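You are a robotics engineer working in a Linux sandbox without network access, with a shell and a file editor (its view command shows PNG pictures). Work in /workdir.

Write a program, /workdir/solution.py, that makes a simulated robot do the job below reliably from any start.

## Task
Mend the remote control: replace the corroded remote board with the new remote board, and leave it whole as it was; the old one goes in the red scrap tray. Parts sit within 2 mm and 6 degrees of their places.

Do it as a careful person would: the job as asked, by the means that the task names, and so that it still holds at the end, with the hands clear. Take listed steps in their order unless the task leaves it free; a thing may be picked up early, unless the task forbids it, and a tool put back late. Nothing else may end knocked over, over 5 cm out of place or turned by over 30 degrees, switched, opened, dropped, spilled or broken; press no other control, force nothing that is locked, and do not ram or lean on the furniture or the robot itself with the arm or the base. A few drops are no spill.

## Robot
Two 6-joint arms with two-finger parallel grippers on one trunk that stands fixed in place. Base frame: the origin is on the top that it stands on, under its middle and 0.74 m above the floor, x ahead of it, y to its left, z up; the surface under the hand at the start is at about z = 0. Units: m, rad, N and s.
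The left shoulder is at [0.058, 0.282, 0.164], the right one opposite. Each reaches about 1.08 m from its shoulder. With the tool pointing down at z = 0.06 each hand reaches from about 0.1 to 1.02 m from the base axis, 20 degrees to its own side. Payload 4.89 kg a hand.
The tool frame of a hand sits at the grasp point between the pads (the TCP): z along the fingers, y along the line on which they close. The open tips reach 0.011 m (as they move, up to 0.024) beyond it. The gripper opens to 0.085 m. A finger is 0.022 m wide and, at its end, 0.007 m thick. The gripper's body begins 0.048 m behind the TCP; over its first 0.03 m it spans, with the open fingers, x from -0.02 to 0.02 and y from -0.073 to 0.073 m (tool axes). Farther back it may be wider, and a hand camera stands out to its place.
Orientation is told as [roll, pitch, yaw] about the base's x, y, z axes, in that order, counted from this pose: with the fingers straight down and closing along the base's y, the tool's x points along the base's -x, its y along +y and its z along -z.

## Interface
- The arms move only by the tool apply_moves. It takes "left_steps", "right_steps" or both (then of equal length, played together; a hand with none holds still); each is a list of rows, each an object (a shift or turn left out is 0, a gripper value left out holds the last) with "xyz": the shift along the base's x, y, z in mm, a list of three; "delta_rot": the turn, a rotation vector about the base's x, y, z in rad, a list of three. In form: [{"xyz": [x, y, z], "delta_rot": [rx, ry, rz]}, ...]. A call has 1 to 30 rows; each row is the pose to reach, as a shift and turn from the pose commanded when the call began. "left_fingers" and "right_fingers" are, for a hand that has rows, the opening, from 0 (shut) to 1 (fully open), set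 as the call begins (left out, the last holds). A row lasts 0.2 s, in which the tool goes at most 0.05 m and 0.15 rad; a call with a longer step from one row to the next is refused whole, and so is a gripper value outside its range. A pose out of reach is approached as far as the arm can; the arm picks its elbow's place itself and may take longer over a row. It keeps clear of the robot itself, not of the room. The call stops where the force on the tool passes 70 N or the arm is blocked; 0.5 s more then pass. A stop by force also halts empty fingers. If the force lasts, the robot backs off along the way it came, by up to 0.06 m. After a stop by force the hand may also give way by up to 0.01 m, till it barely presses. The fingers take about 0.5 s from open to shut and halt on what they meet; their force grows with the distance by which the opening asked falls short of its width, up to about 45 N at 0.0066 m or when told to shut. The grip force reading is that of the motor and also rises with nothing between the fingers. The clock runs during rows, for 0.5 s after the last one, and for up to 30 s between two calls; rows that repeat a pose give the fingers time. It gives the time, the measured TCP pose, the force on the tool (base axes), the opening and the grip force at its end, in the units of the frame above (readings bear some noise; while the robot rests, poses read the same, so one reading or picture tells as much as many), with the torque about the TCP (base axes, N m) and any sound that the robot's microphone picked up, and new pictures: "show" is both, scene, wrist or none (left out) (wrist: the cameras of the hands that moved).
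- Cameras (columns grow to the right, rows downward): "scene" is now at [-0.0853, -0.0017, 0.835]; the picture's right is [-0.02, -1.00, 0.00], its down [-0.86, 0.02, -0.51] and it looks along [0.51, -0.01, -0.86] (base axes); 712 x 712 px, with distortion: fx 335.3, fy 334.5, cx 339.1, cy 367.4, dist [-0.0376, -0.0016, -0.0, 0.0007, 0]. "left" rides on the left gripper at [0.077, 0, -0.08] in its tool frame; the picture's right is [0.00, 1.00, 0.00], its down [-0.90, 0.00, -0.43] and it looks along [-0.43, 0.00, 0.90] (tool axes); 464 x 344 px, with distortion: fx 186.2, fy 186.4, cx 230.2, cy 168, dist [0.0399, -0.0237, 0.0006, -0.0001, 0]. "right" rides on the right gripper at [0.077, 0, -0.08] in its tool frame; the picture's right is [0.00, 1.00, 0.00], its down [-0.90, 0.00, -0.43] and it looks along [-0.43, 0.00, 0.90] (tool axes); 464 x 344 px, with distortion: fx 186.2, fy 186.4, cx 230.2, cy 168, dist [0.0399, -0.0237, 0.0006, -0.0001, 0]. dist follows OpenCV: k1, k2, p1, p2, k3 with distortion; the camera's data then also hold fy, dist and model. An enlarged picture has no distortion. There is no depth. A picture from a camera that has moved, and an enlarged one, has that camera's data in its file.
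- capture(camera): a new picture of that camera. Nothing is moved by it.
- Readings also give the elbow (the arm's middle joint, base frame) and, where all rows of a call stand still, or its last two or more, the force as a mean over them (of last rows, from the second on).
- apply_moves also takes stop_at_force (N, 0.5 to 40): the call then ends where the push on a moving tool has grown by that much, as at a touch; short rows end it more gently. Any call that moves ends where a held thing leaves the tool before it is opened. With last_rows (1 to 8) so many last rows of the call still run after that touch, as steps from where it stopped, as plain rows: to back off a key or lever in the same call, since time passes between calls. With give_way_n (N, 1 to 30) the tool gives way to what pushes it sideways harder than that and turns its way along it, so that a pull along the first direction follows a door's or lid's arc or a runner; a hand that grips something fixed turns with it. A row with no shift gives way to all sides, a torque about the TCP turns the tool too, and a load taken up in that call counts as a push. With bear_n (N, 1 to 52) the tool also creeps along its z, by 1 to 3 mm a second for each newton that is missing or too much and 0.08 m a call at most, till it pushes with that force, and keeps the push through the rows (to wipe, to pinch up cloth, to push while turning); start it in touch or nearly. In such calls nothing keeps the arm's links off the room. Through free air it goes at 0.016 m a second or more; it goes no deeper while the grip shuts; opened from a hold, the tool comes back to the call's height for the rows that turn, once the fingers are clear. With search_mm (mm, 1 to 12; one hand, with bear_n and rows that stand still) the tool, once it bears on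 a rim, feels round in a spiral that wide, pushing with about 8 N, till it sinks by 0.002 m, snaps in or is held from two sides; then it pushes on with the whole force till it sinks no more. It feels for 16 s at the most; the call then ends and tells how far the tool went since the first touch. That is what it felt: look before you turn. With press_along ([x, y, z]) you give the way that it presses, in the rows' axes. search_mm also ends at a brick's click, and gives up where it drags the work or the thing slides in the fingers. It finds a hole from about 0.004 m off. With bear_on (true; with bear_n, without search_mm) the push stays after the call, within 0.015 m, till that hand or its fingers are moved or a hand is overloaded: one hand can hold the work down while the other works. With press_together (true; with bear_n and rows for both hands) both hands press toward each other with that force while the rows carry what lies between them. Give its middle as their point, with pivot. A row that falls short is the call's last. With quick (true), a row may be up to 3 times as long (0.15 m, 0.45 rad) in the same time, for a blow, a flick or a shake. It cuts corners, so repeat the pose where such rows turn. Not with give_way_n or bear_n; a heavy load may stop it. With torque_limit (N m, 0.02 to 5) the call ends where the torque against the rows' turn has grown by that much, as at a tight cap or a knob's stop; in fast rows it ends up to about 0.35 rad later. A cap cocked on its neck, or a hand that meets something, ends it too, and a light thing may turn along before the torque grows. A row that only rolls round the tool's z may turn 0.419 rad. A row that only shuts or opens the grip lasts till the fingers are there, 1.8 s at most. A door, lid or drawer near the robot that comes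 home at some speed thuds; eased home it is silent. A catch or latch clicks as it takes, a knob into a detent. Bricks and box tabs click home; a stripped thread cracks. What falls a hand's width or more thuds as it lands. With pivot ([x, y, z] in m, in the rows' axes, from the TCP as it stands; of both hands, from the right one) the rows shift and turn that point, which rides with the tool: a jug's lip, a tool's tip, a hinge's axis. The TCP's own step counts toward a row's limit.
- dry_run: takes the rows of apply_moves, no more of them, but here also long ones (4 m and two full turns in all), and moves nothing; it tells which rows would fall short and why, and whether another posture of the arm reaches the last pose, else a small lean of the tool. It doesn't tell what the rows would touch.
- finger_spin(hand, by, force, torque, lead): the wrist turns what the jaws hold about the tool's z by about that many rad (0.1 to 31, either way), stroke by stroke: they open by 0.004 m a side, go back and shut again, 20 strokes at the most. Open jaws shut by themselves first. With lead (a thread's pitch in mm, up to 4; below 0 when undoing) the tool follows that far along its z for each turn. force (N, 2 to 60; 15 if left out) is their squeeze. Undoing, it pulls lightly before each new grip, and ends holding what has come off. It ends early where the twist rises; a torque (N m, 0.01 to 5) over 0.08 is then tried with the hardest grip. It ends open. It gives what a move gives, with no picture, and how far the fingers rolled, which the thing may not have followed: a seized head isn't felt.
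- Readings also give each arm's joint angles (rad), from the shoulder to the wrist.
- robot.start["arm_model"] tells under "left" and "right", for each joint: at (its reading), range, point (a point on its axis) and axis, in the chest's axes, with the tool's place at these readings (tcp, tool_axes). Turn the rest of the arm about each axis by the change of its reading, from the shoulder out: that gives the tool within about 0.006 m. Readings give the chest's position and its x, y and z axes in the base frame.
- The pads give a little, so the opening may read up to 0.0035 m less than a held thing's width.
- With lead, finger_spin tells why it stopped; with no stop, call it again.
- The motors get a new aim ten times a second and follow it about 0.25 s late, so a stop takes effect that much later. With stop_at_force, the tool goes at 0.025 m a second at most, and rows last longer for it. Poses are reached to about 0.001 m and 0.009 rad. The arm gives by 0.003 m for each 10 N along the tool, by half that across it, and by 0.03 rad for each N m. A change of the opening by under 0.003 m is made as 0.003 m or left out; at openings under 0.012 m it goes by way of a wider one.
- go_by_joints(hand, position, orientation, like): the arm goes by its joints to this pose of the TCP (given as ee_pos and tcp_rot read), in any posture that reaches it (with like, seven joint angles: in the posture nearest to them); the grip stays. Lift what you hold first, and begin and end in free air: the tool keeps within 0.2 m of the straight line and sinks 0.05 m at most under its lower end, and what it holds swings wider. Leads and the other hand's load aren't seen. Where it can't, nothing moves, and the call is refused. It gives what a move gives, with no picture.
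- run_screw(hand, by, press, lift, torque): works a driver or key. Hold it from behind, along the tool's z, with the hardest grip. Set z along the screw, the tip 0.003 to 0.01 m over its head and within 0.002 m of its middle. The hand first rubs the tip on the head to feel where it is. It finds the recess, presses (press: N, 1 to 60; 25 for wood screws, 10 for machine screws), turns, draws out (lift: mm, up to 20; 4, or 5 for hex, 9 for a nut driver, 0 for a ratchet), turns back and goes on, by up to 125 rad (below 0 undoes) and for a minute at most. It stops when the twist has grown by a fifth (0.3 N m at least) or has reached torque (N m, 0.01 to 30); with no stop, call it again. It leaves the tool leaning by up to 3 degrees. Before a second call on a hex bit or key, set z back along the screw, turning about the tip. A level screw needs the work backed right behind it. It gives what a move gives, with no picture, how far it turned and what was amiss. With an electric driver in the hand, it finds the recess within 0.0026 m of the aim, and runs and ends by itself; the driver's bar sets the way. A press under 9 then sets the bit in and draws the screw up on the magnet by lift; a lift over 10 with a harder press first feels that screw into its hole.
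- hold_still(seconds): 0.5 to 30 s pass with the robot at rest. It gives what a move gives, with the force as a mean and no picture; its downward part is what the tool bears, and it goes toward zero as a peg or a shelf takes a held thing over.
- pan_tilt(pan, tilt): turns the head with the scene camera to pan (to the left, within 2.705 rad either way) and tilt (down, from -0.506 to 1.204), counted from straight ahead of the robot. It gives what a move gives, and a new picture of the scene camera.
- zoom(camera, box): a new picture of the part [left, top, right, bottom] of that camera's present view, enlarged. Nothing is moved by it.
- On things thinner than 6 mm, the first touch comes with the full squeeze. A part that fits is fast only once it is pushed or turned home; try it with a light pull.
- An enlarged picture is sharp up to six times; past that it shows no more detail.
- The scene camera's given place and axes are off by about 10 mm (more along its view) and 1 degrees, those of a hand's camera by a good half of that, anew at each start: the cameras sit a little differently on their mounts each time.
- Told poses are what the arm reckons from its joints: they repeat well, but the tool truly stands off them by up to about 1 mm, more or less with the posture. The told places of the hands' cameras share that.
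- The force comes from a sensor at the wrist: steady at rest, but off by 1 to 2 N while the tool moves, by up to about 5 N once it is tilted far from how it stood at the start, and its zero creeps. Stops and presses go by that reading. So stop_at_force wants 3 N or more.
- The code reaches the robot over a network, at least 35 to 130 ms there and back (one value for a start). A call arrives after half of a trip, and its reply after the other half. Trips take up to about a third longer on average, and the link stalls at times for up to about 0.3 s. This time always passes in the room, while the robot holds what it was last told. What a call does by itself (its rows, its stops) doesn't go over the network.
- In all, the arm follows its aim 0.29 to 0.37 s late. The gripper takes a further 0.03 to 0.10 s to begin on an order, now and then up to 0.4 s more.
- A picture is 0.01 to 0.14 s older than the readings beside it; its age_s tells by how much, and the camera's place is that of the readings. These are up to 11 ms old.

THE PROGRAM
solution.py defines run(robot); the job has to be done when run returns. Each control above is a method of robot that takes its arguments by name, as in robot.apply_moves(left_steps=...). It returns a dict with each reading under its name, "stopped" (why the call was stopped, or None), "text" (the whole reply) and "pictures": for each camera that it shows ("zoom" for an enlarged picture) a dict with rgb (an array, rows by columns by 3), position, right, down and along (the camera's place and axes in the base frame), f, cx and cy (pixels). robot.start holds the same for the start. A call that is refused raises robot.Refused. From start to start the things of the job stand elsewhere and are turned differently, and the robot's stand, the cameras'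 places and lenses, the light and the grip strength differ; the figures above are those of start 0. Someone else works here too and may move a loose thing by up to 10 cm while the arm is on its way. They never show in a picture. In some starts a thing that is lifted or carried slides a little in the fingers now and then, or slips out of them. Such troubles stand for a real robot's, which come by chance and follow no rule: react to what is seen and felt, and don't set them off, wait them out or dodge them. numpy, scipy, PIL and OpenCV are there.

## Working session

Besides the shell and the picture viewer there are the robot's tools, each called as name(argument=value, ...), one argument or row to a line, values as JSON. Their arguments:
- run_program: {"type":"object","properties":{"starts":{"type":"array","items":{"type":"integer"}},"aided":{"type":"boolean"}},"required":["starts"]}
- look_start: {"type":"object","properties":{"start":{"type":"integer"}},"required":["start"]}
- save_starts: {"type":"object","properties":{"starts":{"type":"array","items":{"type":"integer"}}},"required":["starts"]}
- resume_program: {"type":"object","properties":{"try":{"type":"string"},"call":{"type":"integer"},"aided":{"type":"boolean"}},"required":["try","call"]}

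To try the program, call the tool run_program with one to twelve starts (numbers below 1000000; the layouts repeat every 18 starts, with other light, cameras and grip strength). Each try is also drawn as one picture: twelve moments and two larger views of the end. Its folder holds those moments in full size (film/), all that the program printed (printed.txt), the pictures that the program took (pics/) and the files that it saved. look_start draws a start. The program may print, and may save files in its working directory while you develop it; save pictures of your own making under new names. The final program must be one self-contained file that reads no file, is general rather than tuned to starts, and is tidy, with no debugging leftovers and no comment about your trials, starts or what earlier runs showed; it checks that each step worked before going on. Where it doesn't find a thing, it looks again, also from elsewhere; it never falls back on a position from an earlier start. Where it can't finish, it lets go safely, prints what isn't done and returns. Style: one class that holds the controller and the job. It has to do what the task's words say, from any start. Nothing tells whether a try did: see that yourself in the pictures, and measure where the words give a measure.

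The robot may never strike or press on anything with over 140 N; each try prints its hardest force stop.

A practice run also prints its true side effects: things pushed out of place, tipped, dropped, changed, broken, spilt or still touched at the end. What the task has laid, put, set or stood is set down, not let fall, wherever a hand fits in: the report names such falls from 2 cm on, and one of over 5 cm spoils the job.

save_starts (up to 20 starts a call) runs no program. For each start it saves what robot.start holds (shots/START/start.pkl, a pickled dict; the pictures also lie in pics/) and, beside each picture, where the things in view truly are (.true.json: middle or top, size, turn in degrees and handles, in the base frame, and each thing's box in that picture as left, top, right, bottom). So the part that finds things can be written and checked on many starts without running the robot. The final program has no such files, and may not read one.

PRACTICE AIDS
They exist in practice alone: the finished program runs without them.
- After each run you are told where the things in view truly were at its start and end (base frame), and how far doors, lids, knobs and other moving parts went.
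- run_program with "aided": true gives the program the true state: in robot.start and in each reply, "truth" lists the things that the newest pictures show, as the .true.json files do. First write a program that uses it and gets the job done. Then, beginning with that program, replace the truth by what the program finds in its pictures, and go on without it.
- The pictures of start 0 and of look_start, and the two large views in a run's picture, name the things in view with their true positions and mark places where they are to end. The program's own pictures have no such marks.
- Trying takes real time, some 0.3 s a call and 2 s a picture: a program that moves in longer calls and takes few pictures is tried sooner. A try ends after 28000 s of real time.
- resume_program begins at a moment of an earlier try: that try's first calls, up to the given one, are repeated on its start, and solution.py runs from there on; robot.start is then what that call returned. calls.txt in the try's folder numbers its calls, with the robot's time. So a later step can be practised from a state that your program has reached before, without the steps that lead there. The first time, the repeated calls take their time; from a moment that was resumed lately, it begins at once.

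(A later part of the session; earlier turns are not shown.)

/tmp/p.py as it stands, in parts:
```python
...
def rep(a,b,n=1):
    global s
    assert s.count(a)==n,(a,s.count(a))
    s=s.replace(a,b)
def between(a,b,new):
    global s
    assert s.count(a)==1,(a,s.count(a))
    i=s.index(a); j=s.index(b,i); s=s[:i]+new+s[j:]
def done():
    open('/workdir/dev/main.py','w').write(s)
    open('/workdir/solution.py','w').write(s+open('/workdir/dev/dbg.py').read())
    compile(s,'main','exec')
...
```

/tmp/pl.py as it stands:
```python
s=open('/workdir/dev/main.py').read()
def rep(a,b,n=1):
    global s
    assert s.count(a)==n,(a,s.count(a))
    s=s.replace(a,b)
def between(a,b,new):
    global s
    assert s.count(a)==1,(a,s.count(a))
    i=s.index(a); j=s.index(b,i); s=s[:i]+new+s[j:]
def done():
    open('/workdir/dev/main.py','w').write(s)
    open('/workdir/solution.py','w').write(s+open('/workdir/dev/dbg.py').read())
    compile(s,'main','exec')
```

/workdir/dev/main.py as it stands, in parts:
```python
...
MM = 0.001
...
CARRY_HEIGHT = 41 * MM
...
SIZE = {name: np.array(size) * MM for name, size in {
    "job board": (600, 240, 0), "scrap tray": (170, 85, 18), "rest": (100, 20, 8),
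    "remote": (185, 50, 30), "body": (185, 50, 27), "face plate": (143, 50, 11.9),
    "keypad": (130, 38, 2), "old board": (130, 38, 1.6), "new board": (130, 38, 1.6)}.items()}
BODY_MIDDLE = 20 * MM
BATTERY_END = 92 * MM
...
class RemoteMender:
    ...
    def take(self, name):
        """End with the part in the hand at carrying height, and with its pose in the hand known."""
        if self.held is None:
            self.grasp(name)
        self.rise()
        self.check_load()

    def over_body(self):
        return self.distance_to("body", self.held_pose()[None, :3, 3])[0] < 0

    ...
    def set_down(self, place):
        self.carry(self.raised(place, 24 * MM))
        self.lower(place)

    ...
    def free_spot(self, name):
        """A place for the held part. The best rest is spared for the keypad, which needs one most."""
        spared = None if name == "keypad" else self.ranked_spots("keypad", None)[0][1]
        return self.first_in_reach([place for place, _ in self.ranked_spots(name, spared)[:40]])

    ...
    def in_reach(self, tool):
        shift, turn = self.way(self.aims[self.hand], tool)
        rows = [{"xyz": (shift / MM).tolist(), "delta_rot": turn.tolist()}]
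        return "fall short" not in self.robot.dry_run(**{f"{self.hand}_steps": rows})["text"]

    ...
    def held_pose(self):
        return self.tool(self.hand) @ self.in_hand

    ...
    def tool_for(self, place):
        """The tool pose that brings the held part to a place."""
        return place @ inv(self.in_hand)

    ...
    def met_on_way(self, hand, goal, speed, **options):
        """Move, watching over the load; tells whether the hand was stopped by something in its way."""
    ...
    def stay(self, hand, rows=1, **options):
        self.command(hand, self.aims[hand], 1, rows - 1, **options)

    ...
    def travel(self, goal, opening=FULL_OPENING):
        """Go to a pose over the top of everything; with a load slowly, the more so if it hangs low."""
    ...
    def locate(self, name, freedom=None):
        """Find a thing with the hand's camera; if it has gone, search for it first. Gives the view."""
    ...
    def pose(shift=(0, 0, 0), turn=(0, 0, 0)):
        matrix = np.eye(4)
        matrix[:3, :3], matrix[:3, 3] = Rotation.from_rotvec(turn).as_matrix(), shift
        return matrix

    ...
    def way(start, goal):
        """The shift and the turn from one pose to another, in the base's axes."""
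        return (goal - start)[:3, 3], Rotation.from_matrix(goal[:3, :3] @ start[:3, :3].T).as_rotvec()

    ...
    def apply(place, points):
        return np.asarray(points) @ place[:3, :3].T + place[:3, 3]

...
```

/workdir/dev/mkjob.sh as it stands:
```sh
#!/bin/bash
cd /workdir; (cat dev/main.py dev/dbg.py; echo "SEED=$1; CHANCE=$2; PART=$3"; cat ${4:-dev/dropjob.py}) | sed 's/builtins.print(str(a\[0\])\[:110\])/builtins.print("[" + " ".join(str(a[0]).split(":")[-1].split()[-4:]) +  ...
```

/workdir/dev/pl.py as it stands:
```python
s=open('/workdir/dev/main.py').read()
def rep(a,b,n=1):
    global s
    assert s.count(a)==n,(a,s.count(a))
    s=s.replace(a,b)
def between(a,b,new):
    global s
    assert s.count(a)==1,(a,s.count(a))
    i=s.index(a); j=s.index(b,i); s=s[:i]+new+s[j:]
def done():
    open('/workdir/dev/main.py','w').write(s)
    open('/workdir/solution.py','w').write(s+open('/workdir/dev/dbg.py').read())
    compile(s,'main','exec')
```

View /workdir/pics/s.png

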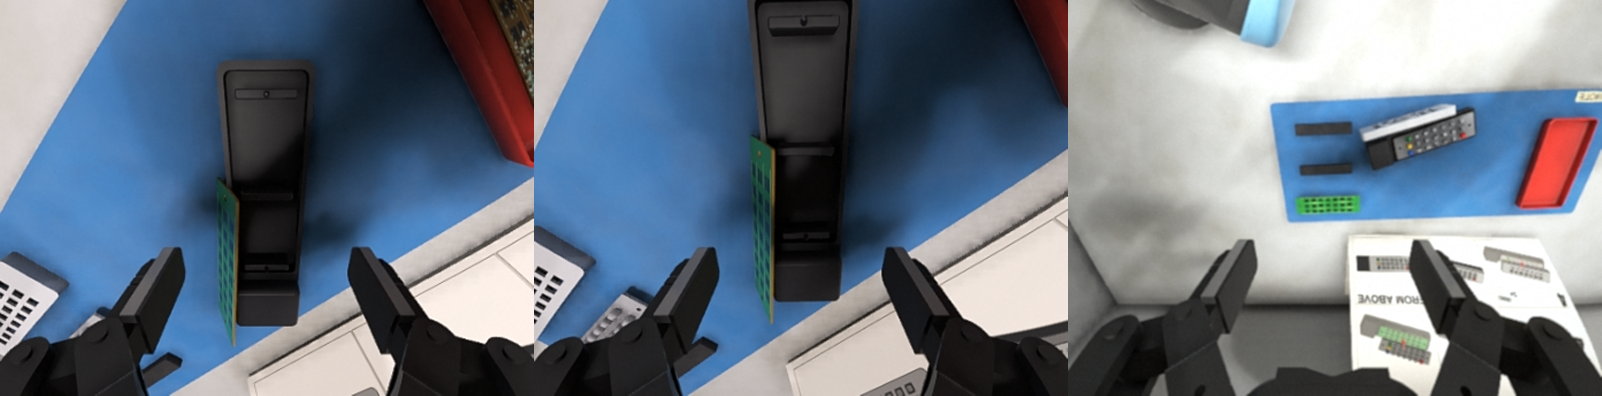

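```bash
cd /workdir; cat dev/pl.py - > /tmp/p.py <<'EOF'
rep('''        if "passed its limit" in stop:
            raise RuntimeError("the hand ran into something")
        return stop''','''        return stop''')
rep('''        if self.met_on_way(hand, goal, speed, **options):
            raise InterruptedError(self.reply["stopped"])
''','''        if self.met_on_way(hand, goal, speed, **options):
            if "passed its limit" in self.reply["stopped"]:
                raise RuntimeError("the hand ran hard into something")
            raise InterruptedError("the hand met something on its way")
''')
rep('''        self.take(name)
        self.set_down(self.free_spot(name))
        self.locate(name)
''','''        self.take(name)
        spot = self.free_spot(name)
        if self.over_body():
            self.pass_battery_end(spot)
        self.set_down(spot)
        self.locate(name)
''')
rep('''        self.take(name)
        self.sight("body", 23 * MM)
''','''        self.take(name)
        self.pass_battery_end(self.held_pose())
        self.sight("body", 23 * MM)
''')
rep('''    def sight(self, name, past):''','''    def pass_battery_end(self, outside):
        """To or from a place beyond the tall battery end, the load goes over it lengthwise."""
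        body = self.places["body"]
        if self.apply(inv(body), outside[:3, 3])[0] > BATTERY_END:
            tool = self.tool_for(body @ self.pose((SIZE["body"][0] - BODY_MIDDLE, 0, CARRY_HEIGHT)))
            if self.in_reach(tool):
                self.travel(tool)

    def sight(self, name, past):''')
done()
EOF
python3 /tmp/p.py; grep -n "def met_on_way" -A12 dev/main.py | head -14; dev/mkjob.sh 21 0.6 '["old board","new board","face plate","keypad"]'
```

```text
595:    def met_on_way(self, hand, goal, speed, **options):
596-        """Move, watching over the load; tells whether the hand was stopped by something in its way."""
597-        for _ in range(4):
598-            stop = self.command(hand, goal, speed, **options)
599-            if self.held and hand == self.hand:
600-                self.check_grip()
601-            if "left the tool" not in stop:
602-                break
603-        return bool(stop)
604-
605-    def move(self, hand, goal, speed=0.18, **options):
606-        if self.met_on_way(hand, goal, speed, **options):
607-            if "passed its limit" in self.reply["stopped"]:
```

```bash
cd /workdir; cat dev/pl.py - > /tmp/p.py <<'EOF'
rep('''        """Move, watching over the load; tells whether the hand was stopped by something in its way."""''','''        """Move, watching over the load; if something in its way stopped the hand, tells how."""''')
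rep("        return bool(stop)\n","        return stop\n")
between('''        if self.met_on_way(hand, goal, speed, **options):
            if "passed''','''    def stay(''','''        stop = self.met_on_way(hand, goal, speed, **options)
        if "passed its limit" in stop:
            raise RuntimeError("the hand ran hard into something")
        if stop:
            raise InterruptedError("the hand was stopped on its way")

''')
rep("return self.met_on_way(self.hand, goal, speed, stop_at_force=4)","return bool(self.met_on_way(self.hand, goal, speed, stop_at_force=4))")
done()
EOF
python3 /tmp/p.py; dev/mkjob.sh 21 0.6 '["old board","new board","face plate","keypad"]'
```

```text
(no output)
```

run_program(
  starts=[18,19,20,21,22,24,25,27,29,30,31,33],
  aided=true,
)

```text
start 18: the program ran to its end; ended at 662 s after 463 calls; force stops 0; side effects: none; picture: runs/061_start18/film.png
truly, at the start (base frame, m): remote body middle [0.224, 0.053, 0.02], turned -93.0 degrees; new remote board middle [0.362, -0.109, 0.016], turned -91.0 degrees; rubber keypad middle [0.225, 0.073, 0.032], turned -93.0 degrees; face plate middle [0.225, 0.073, 0.026], turned -93.0 degrees; red scrap tray top [0.335, 0.116, 0.011], turned -8.0 degrees; remote control leaflet middle [0.573, 0.038, 0.133], turned -91.0 degrees; scrap tray middle [0.335, 0.116, 0.016], turned 172.0 degrees
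truly, at the end (base frame, m): remote body middle [0.223, 0.052, 0.02], turned -93.0 degrees; new remote board middle [0.223, 0.072, 0.026], turned -93.0 degrees; rubber keypad middle [0.223, 0.072, 0.032], turned -93.0 degrees; face plate middle [0.224, 0.072, 0.026], turned -93.0 degrees; corroded remote board middle [0.336, 0.116, 0.012], turned -98.0 degrees; red scrap tray top [0.335, 0.116, 0.011], turned -8.0 degrees; blue t-shirt middle [0.454, 0.701, 0.046], its own corners (two of the hem, then the upper outer ends) [[0.411, 0.603, 0.002], [0.43, 0.635, 0.001], [0.494, 0.605, 0.03], [0.479, 0.605, 0.004]], the middle of its top edge [0.475, 0.76, 0.079], 13% lying open
<face plate 0.89 #71> <keypad 0.27 #149> <new board 0.03 #272> <keypad 0.76 #333> <face plate 0.57 #403> [in the scrap tray.]

start 19: the program ran to its end; ended at 665 s after 414 calls; force stops 0; side effects: none; picture: runs/061_start19/film.png
truly, at the start (base frame, m): remote body middle [0.338, 0.059, 0.02], turned -130.0 degrees; new remote board middle [0.386, -0.205, 0.016], turned -98.0 degrees; rubber keypad middle [0.351, 0.074, 0.032], turned -130.0 degrees; face plate middle [0.351, 0.074, 0.026], turned -130.0 degrees; red scrap tray top [0.381, 0.22, 0.011], turned 82.0 degrees; remote control leaflet middle [0.625, 0.015, 0.133], turned -90.0 degrees; scrap tray middle [0.381, 0.22, 0.016], turned -98.0 degrees
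truly, at the end (base frame, m): remote body middle [0.34, 0.058, 0.02], turned -131.0 degrees; new remote board middle [0.353, 0.073, 0.026], turned -131.0 degrees; rubber keypad middle [0.353, 0.073, 0.032], turned -131.0 degrees; face plate middle [0.353, 0.073, 0.026], turned -131.0 degrees; corroded remote board middle [0.381, 0.22, 0.012], turned -8.0 degrees; red scrap tray top [0.381, 0.22, 0.011], turned 82.0 degrees; blue t-shirt middle [0.504, 0.651, 0.046], its own corners (two of the hem, then the upper outer ends) [[0.461, 0.553, 0.002], [0.48, 0.585, 0.001], [0.544, 0.555, 0.03], [0.529, 0.555, 0.004]], the middle of its top edge [0.525, 0.71, 0.079], 13% lying open; scrap tray middle [0.381, 0.22, 0.016], turned -98.0 degrees
<face plate 0.05 #76> <keypad 0.03 #146> <new board 0.73 #242> <keypad 0.63 #302> <face plate 0.92 #355> [in the scrap tray.]

start 20: the program ran to its end; ended at 547 s after 318 calls; force stops 0; side effects: none; picture: runs/061_start20/film.png
truly, at the start (base frame, m): remote body middle [0.237, 0.111, 0.02], turned -45.0 degrees; new remote board middle [0.338, -0.135, 0.016], turned -87.0 degrees; rubber keypad middle [0.223, 0.126, 0.032], turned -45.0 degrees; face plate middle [0.223, 0.126, 0.026], turned -45.0 degrees; red scrap tray top [0.252, 0.281, 0.011], turned 93.0 degrees; remote control leaflet middle [0.516, 0.052, 0.133], turned -88.0 degrees; blue t-shirt middle [0.404, 0.701, 0.046], its own corners (two of the hem, then the upper outer ends) [[0.361, 0.603, 0.002], [0.38, 0.635, 0.001], [0.444, 0.605, 0.03], [0.429, 0.605, 0.004]], the middle of its top edge [0.425, 0.76, 0.079], 13% lying open; job board middle [0.253, 0.071, 0.008], turned -87.0 degrees; scrap tray middle [0.252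, 0.281, 0.016], turned -87.0 degrees
truly, at the end (base frame, m): remote body middle [0.237, 0.111, 0.02], turned -45.0 degrees; new remote board middle [0.223, 0.125, 0.026], turned -45.0 degrees; rubber keypad middle [0.322, -0.041, 0.016], turned -59.0 degrees; face plate middle [0.187, -0.143, 0.013], turned -87.0 degrees; corroded remote board middle [0.258, 0.281, 0.012], turned 3.0 degrees; red scrap tray top [0.252, 0.281, 0.011], turned 93.0 degrees; blue t-shirt middle [0.404, 0.701, 0.046], its own corners (two of the hem, then the upper outer ends) [[0.361, 0.603, 0.002], [0.38, 0.635, 0.001], [0.444, 0.605, 0.03], [0.429, 0.605, 0.004]], the middle of its top edge [0.425, 0.76, 0.079], 13% lying open; scrap tray middle [0.252, 0.281, 0.016], turned -87.0 degrees
<face plate 0.48 #67> <keypad 0.65 #132> <new board 0.25 #232> <keypad 0.60 #289> [cannot find the keypad.]

start 21: the program ran to its end; ended at 674 s after 439 calls; force stops 0; side effects: none; picture: runs/061_start21/film.png
truly, at the start (base frame, m): remote body middle [0.297, -0.048, 0.02], turned -70.0 degrees; new remote board middle [0.428, -0.211, 0.016], turned -88.0 degrees; rubber keypad middle [0.29, -0.03, 0.032], turned -70.0 degrees; face plate middle [0.29, -0.03, 0.026], turned -70.0 degrees; red scrap tray top [0.345, 0.206, 0.011], turned 92.0 degrees; remote control leaflet middle [0.608, 0.041, 0.133], turned -91.0 degrees; scrap tray middle [0.345, 0.206, 0.016], turned -88.0 degrees; job board middle [0.344, -0.005, 0.008], turned -88.0 degrees
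truly, at the end (base frame, m): remote body middle [0.297, -0.048, 0.02], turned -71.0 degrees; new remote board middle [0.29, -0.03, 0.026], turned -71.0 degrees; rubber keypad middle [0.29, -0.029, 0.032], turned -70.0 degrees; face plate middle [0.29, -0.03, 0.026], turned -70.0 degrees; corroded remote board middle [0.346, 0.227, 0.012], turned -2.0 degrees; red scrap tray top [0.346, 0.227, 0.011], turned 88.0 degrees; blue t-shirt middle [0.503, 0.652, 0.046], its own corners (two of the hem, then the upper outer ends) [[0.461, 0.553, 0.002], [0.479, 0.585, 0.001], [0.543, 0.555, 0.03], [0.529, 0.555, 0.004]], the middle of its top edge [0.525, 0.71, 0.079], 13% lying open; scrap tray middle [0.346, 0.227, 0.016], turned -92.0 degrees
<face plate 0.27 #77> [up with the keypad.] <old board 0.80 #195> [MADE ROOM] <new board 0.87 #279> <keypad 0.79 #345> [in the scrap tray.]

start 22: the program ran to its end; ended at 762 s after 491 calls; force stops 0; side effects: none; picture: runs/061_start22/film.png
truly, at the start (base frame, m): remote body middle [0.238, 0.082, 0.02], turned -91.0 degrees; new remote board middle [0.378, -0.075, 0.016], turned -87.0 degrees; rubber keypad middle [0.238, 0.102, 0.032], turned -91.0 degrees; face plate middle [0.238, 0.102, 0.026], turned -91.0 degrees; red scrap tray top [0.291, 0.341, 0.011], turned 93.0 degrees; remote control leaflet middle [0.573, 0.079, 0.133], turned -91.0 degrees; job board middle [0.292, 0.13, 0.008], turned -87.0 degrees; scrap tray middle [0.291, 0.341, 0.016], turned -87.0 degrees; blue t-shirt middle [0.454, 0.751, 0.046], its own corners (two of the hem, then the upper outer ends) [[0.411, 0.653, 0.002], [0.43, 0.685, 0.001], [0.494, 0.655, 0.03], [0.479, 0.655, 0.004]], the middle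 of its top edge [0.475, 0.81, 0.079], 13% lying open
truly, at the end (base frame, m): remote body middle [0.24, 0.082, 0.02], turned -92.0 degrees; new remote board middle [0.24, 0.102, 0.026], turned -92.0 degrees; rubber keypad middle [0.24, 0.102, 0.032], turned -92.0 degrees; face plate middle [0.24, 0.102, 0.026], turned -91.0 degrees; corroded remote board middle [0.297, 0.341, 0.012], turned 3.0 degrees; red scrap tray top [0.291, 0.341, 0.011], turned 93.0 degrees; scrap tray middle [0.291, 0.341, 0.016], turned -87.0 degrees; remote control leaflet middle [0.573, 0.079, 0.133], turned -91.0 degrees; blue t-shirt middle [0.454, 0.751, 0.046], its own corners (two of the hem, then the upper outer ends) [[0.411, 0.653, 0.002], [0.43, 0.685, 0.001], [0.494, 0.655, 0.03], [0.479, 0.655, 0.004]], the middle of its top edge [0.475, 0.81, 0.079], 13% lying open
<face plate 0.25 #72> <keypad 0.73 #144> <old board 0.57 #198> <new board 0.14 #267> [be pushed clear first.] [needed a better grip.] <keypad 0.75 #371> <face plate 0.21 #438> [in the scrap tray.]

start 24: the program ran to its end; ended at 864 s after 522 calls; force stops 0; side effects: none; picture: runs/061_start24/film.png
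truly, at the start (base frame, m): remote body middle [0.332, -0.004, 0.02], turned -103.0 degrees; new remote board middle [0.406, -0.196, 0.016], turned -90.0 degrees; rubber keypad middle [0.337, 0.016, 0.032], turned -103.0 degrees; face plate middle [0.337, 0.016, 0.026], turned -103.0 degrees; red scrap tray top [0.342, 0.224, 0.011], turned 90.0 degrees; remote control leaflet middle [0.598, 0.077, 0.133], turned -85.0 degrees; scrap tray middle [0.342, 0.224, 0.016], turned -90.0 degrees; blue t-shirt middle [0.504, 0.651, 0.046], its own corners (two of the hem, then the upper outer ends) [[0.461, 0.553, 0.002], [0.48, 0.585, 0.001], [0.544, 0.555, 0.03], [0.529, 0.555, 0.004]], the middle of its top edge [0.525, 0.71, 0.079], 13% lying open; job board middle [0.332, 0.014, 0.008], turned -90.0 degrees
truly, at the end (base frame, m): remote body middle [0.334, -0.005, 0.02], turned -102.0 degrees; new remote board middle [0.339, 0.015, 0.026], turned -102.0 degrees; rubber keypad middle [0.339, 0.015, 0.032], turned -102.0 degrees; face plate middle [0.338, 0.015, 0.026], turned -102.0 degrees; corroded remote board middle [0.342, 0.224, 0.012], turned 0.0 degrees; red scrap tray top [0.342, 0.224, 0.011], turned 90.0 degrees; blue t-shirt middle [0.504, 0.651, 0.046], its own corners (two of the hem, then the upper outer ends) [[0.461, 0.553, 0.002], [0.48, 0.585, 0.001], [0.544, 0.555, 0.03], [0.529, 0.555, 0.004]], the middle of its top edge [0.525, 0.71, 0.079], 13% lying open; scrap tray middle [0.342, 0.224, 0.016], turned -90.0 degrees; remote control leaflet middle [0.598, 0.077, 0.133], turned -85.0 degrees
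<face plate 0.94 #78> <keypad 0.33 #142> <old board 0.22 #198> [needed a better grip.] <new board 0.67 #323> <keypad 0.27 #404> <face plate 0.15 #464> [in the scrap tray.]

start 25: the program ran to its end; ended at 767 s after 464 calls; force stops 0; side effects: none; picture: runs/061_start25/film.png
truly, at the start (base frame, m): remote body middle [0.284, 0.037, 0.02], turned -124.0 degrees; new remote board middle [0.364, -0.142, 0.016], turned -92.0 degrees; rubber keypad middle [0.295, 0.054, 0.032], turned -124.0 degrees; face plate middle [0.295, 0.054, 0.026], turned -124.0 degrees; red scrap tray top [0.31, 0.28, 0.011], turned 88.0 degrees; remote control leaflet middle [0.544, -0.043, 0.133], turned -92.0 degrees; scrap tray middle [0.31, 0.28, 0.016], turned -92.0 degrees; blue t-shirt middle [0.454, 0.701, 0.046], its own corners (two of the hem, then the upper outer ends) [[0.411, 0.603, 0.002], [0.43, 0.635, 0.001], [0.494, 0.605, 0.03], [0.479, 0.605, 0.004]], the middle of its top edge [0.475, 0.76, 0.079], 13% lying open; job board middle [0.295, 0.07, 0.008], turned -92.0 degrees
truly, at the end (base frame, m): remote body middle [0.284, 0.036, 0.02], turned -124.0 degrees; new remote board middle [0.295, 0.053, 0.026], turned -124.0 degrees; rubber keypad middle [0.295, 0.053, 0.032], turned -124.0 degrees; face plate middle [0.295, 0.053, 0.026], turned -124.0 degrees; corroded remote board middle [0.31, 0.279, 0.012], turned -2.0 degrees; red scrap tray top [0.31, 0.28, 0.011], turned 88.0 degrees; scrap tray middle [0.31, 0.28, 0.016], turned -92.0 degrees; blue t-shirt middle [0.454, 0.701, 0.046], its own corners (two of the hem, then the upper outer ends) [[0.411, 0.603, 0.002], [0.43, 0.635, 0.001], [0.494, 0.605, 0.03], [0.479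, 0.605, 0.004]], the middle of its top edge [0.475, 0.76, 0.079], 13% lying open
<face plate 0.11 #78> <keypad 0.33 #141> <old board 0.53 #219> <new board 0.44 #280> <keypad 0.34 #339> <face plate 0.71 #408> [in the scrap tray.]

start 27: the program ran to its end; ended at 377 s after 225 calls; force stops 0; side effects: none; picture: runs/061_start27/film.png
truly, at the start (base frame, m): remote body middle [0.305, 0.049, 0.02], turned -116.0 degrees; new remote board middle [0.423, -0.212, 0.016], turned -90.0 degrees; rubber keypad middle [0.314, 0.067, 0.032], turned -116.0 degrees; face plate middle [0.314, 0.067, 0.026], turned -116.0 degrees; red scrap tray top [0.356, 0.208, 0.011], turned 90.0 degrees; remote control leaflet middle [0.619, 0.057, 0.133], turned -89.0 degrees; job board middle [0.347, -0.002, 0.008], turned -90.0 degrees; blue t-shirt middle [0.504, 0.651, 0.046], its own corners (two of the hem, then the upper outer ends) [[0.461, 0.553, 0.002], [0.48, 0.585, 0.001], [0.544, 0.555, 0.03], [0.529, 0.555, 0.004]], the middle of its top edge [0.525, 0.71, 0.079], 13% lying open
truly, at the end (base frame, m): remote body middle [0.304, 0.049, 0.02], turned -116.0 degrees; new remote board middle [0.423, -0.212, 0.016], turned -90.0 degrees; rubber keypad middle [0.348, -0.213, 0.02], turned -89.0 degrees; face plate middle [0.272, -0.213, 0.013], turned -90.0 degrees; corroded remote board middle [0.345, 0.174, 0.024], turned -30.0 degrees; red scrap tray top [0.356, 0.208, 0.011], turned 90.0 degrees; blue t-shirt middle [0.504, 0.651, 0.046], its own corners (two of the hem, then the upper outer ends) [[0.461, 0.553, 0.002], [0.48, 0.585, 0.001], [0.544, 0.555, 0.03], [0.529, 0.555, 0.004]], the middle of its top edge [0.525, 0.71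, 0.079], 13% lying open; scrap tray middle [0.356, 0.208, 0.016], turned -90.0 degrees
<face plate 0.78 #71> <old board 0.76 #201> [find the old board.]

start 29: the program ran to its end; ended at 1119 s after 703 calls; force stops 0; side effects: none; picture: runs/061_start29/film.png
truly, at the start (base frame, m): remote body middle [0.296, -0.051, 0.02], turned -83.0 degrees; new remote board middle [0.422, -0.211, 0.016], turned -90.0 degrees; rubber keypad middle [0.294, -0.031, 0.032], turned -83.0 degrees; face plate middle [0.294, -0.031, 0.026], turned -83.0 degrees; red scrap tray top [0.356, 0.208, 0.011], turned 90.0 degrees; remote control leaflet middle [0.61, -0.07, 0.133], turned -88.0 degrees; scrap tray middle [0.356, 0.208, 0.016], turned -90.0 degrees; job board middle [0.347, -0.002, 0.008], turned -90.0 degrees
truly, at the end (base frame, m): remote body middle [0.297, -0.05, 0.02], turned -83.0 degrees; new remote board middle [0.295, -0.03, 0.026], turned -83.0 degrees; rubber keypad middle [0.301, -0.214, 0.012], turned -90.0 degrees; face plate middle [0.348, -0.226, 0.013], turned -90.0 degrees; corroded remote board middle [0.355, 0.208, 0.012], turned 0.0 degrees; red scrap tray top [0.356, 0.208, 0.011], turned 90.0 degrees; blue t-shirt middle [0.503, 0.652, 0.046], its own corners (two of the hem, then the upper outer ends) [[0.461, 0.553, 0.002], [0.479, 0.585, 0.001], [0.543, 0.555, 0.03], [0.529, 0.555, 0.004]], the middle of its top edge [0.525, 0.71, 0.079], 13% lying open; scrap tray middle [0.356, 0.208, 0.016], turned -90.0 degrees
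<face plate 0.49 #73> <keypad 0.35 #146> <old board 0.07 #208> <new board 0.76 #271> <keypad 0.03 #333> [something on its way.] [something on its way.] [stopped on its way.] [be pushed clear first.] [something on its way.] [something on its way.] [something on its way.] [be pushed clear first.] [be pushed clear first.] [be pushed clear first.] [be pushed clear first.] [be pushed clear first.] [be pushed clear first.] [be pushed clear first.] [be pushed clear first.] [be pushed clear first.] [be pushed clear first.] [be pushed clear first.] [be pushed clear first.] [not fit the keypad.]

start 30: the program ran to its end; ended at 748 s after 492 calls; force stops 0; side effects: none; picture: runs/061_start30/film.png
truly, at the start (base frame, m): remote body middle [0.335, -0.053, 0.02], turned -66.0 degrees; new remote board middle [0.442, -0.197, 0.016], turned -85.0 degrees; rubber keypad middle [0.326, -0.035, 0.032], turned -66.0 degrees; face plate middle [0.326, -0.035, 0.026], turned -66.0 degrees; red scrap tray top [0.344, 0.216, 0.011], turned 95.0 degrees; remote control leaflet middle [0.62, 0.07, 0.133], turned -91.0 degrees; scrap tray middle [0.344, 0.216, 0.016], turned -85.0 degrees; job board middle [0.35, 0.006, 0.008], turned -85.0 degrees
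truly, at the end (base frame, m): remote body middle [0.332, -0.054, 0.02], turned -65.0 degrees; new remote board middle [0.324, -0.036, 0.026], turned -65.0 degrees; rubber keypad middle [0.324, -0.036, 0.032], turned -65.0 degrees; face plate middle [0.324, -0.036, 0.026], turned -65.0 degrees; corroded remote board middle [0.358, 0.217, 0.012], turned 5.0 degrees; red scrap tray top [0.344, 0.216, 0.011], turned 95.0 degrees; blue t-shirt middle [0.504, 0.651, 0.046], its own corners (two of the hem, then the upper outer ends) [[0.461, 0.553, 0.002], [0.48, 0.585, 0.001], [0.544, 0.555, 0.03], [0.529, 0.555, 0.004]], the middle of its top edge [0.525, 0.71, 0.079], 13% lying open; scrap tray middle [0.344, 0.216, 0.016], turned -85.0 degrees
<old board 0.79 #160> [needed a better grip.] <new board 0.40 #258> [be pushed clear first.] [needed a better grip.] <keypad 0.85 #375> <face plate 0.05 #443> [in the scrap tray.]

start 31: the program ran to its end; ended at 284 s after 173 calls; force stops 0; side effects: none; picture: runs/061_start31/film.png
truly, at the start (base frame, m): remote body middle [0.264, 0.095, 0.02], turned -46.0 degrees; new remote board middle [0.317, -0.149, 0.016], turned -92.0 degrees; rubber keypad middle [0.25, 0.109, 0.032], turned -46.0 degrees; face plate middle [0.25, 0.109, 0.026], turned -46.0 degrees; red scrap tray top [0.265, 0.273, 0.011], turned 88.0 degrees; remote control leaflet middle [0.506, 0.125, 0.133], turned -91.0 degrees; scrap tray middle [0.265, 0.273, 0.016], turned -92.0 degrees; blue t-shirt middle [0.404, 0.701, 0.046], its own corners (two of the hem, then the upper outer ends) [[0.361, 0.603, 0.002], [0.38, 0.635, 0.001], [0.444, 0.605, 0.03], [0.429, 0.605, 0.004]], the middle of its top edge [0.425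, 0.76, 0.079], 13% lying open
truly, at the end (base frame, m): remote body middle [0.263, 0.094, 0.02], turned -45.0 degrees; new remote board middle [0.317, -0.149, 0.016], turned -92.0 degrees; rubber keypad middle [0.339, 0.016, 0.032], turned -26.0 degrees; face plate middle [0.166, -0.145, 0.013], turned -92.0 degrees; corroded remote board middle [0.249, 0.109, 0.026], turned -45.0 degrees; red scrap tray top [0.265, 0.273, 0.011], turned 88.0 degrees; remote control leaflet middle [0.506, 0.125, 0.133], turned -91.0 degrees; blue t-shirt middle [0.404, 0.701, 0.046], its own corners (two of the hem, then the upper outer ends) [[0.361, 0.603, 0.002], [0.38, 0.635, 0.001], [0.444, 0.605, 0.03], [0.429, 0.605, 0.004]], the middle of its top edge [0.425, 0.76, 0.079], 13% lying open; scrap tray middle [0.265, 0.273, 0.016], turned -92.0 degrees
<face plate 0.68 #74> <keypad 0.81 #148> [cannot find the keypad.]

start 33: the program ran to its end; ended at 921 s after 639 calls; force stops 0; side effects: none; picture: runs/061_start33/film.png
truly, at the start (base frame, m): remote body middle [0.324, 0.004, 0.02], turned -123.0 degrees; new remote board middle [0.405, -0.195, 0.016], turned -95.0 degrees; rubber keypad middle [0.334, 0.02, 0.032], turned -123.0 degrees; face plate middle [0.334, 0.02, 0.026], turned -123.0 degrees; red scrap tray top [0.376, 0.229, 0.011], turned 85.0 degrees; remote control leaflet middle [0.617, 0.009, 0.133], turned -93.0 degrees; scrap tray middle [0.376, 0.229, 0.016], turned -95.0 degrees; job board middle [0.348, 0.02, 0.008], turned -95.0 degrees
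truly, at the end (base frame, m): remote body middle [0.324, 0.003, 0.02], turned -123.0 degrees; new remote board middle [0.306, 0.039, 0.016], turned -123.0 degrees; rubber keypad middle [0.33, -0.189, 0.02], turned -94.0 degrees; face plate middle [0.255, -0.183, 0.013], turned -95.0 degrees; corroded remote board middle [0.377, 0.228, 0.012], turned -5.0 degrees; red scrap tray top [0.376, 0.229, 0.011], turned 85.0 degrees; blue t-shirt middle [0.504, 0.651, 0.046], its own corners (two of the hem, then the upper outer ends) [[0.461, 0.553, 0.002], [0.48, 0.585, 0.001], [0.544, 0.555, 0.03], [0.529, 0.555, 0.004]], the middle of its top edge [0.525, 0.71, 0.079], 13% lying open; scrap tray middle [0.376, 0.229, 0.016], turned -95.0 degrees
<face plate 0.21 #79> <keypad 0.98 #152> <old board 0.65 #211> <new board 0.75 #273> [needed a better grip.] [be pushed clear first.] [be pushed clear first.] [be pushed clear first.] [be pushed clear first.] [be pushed clear first.] [be pushed clear first.] [be pushed clear first.] [be pushed clear first.] [be pushed clear first.] [be pushed clear first.] [be pushed clear first.] [be pushed clear first.] [be pushed clear first.] [be pushed clear first.] [be pushed clear first.] [be pushed clear first.] [be pushed clear first.] [fit the new board.]
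```

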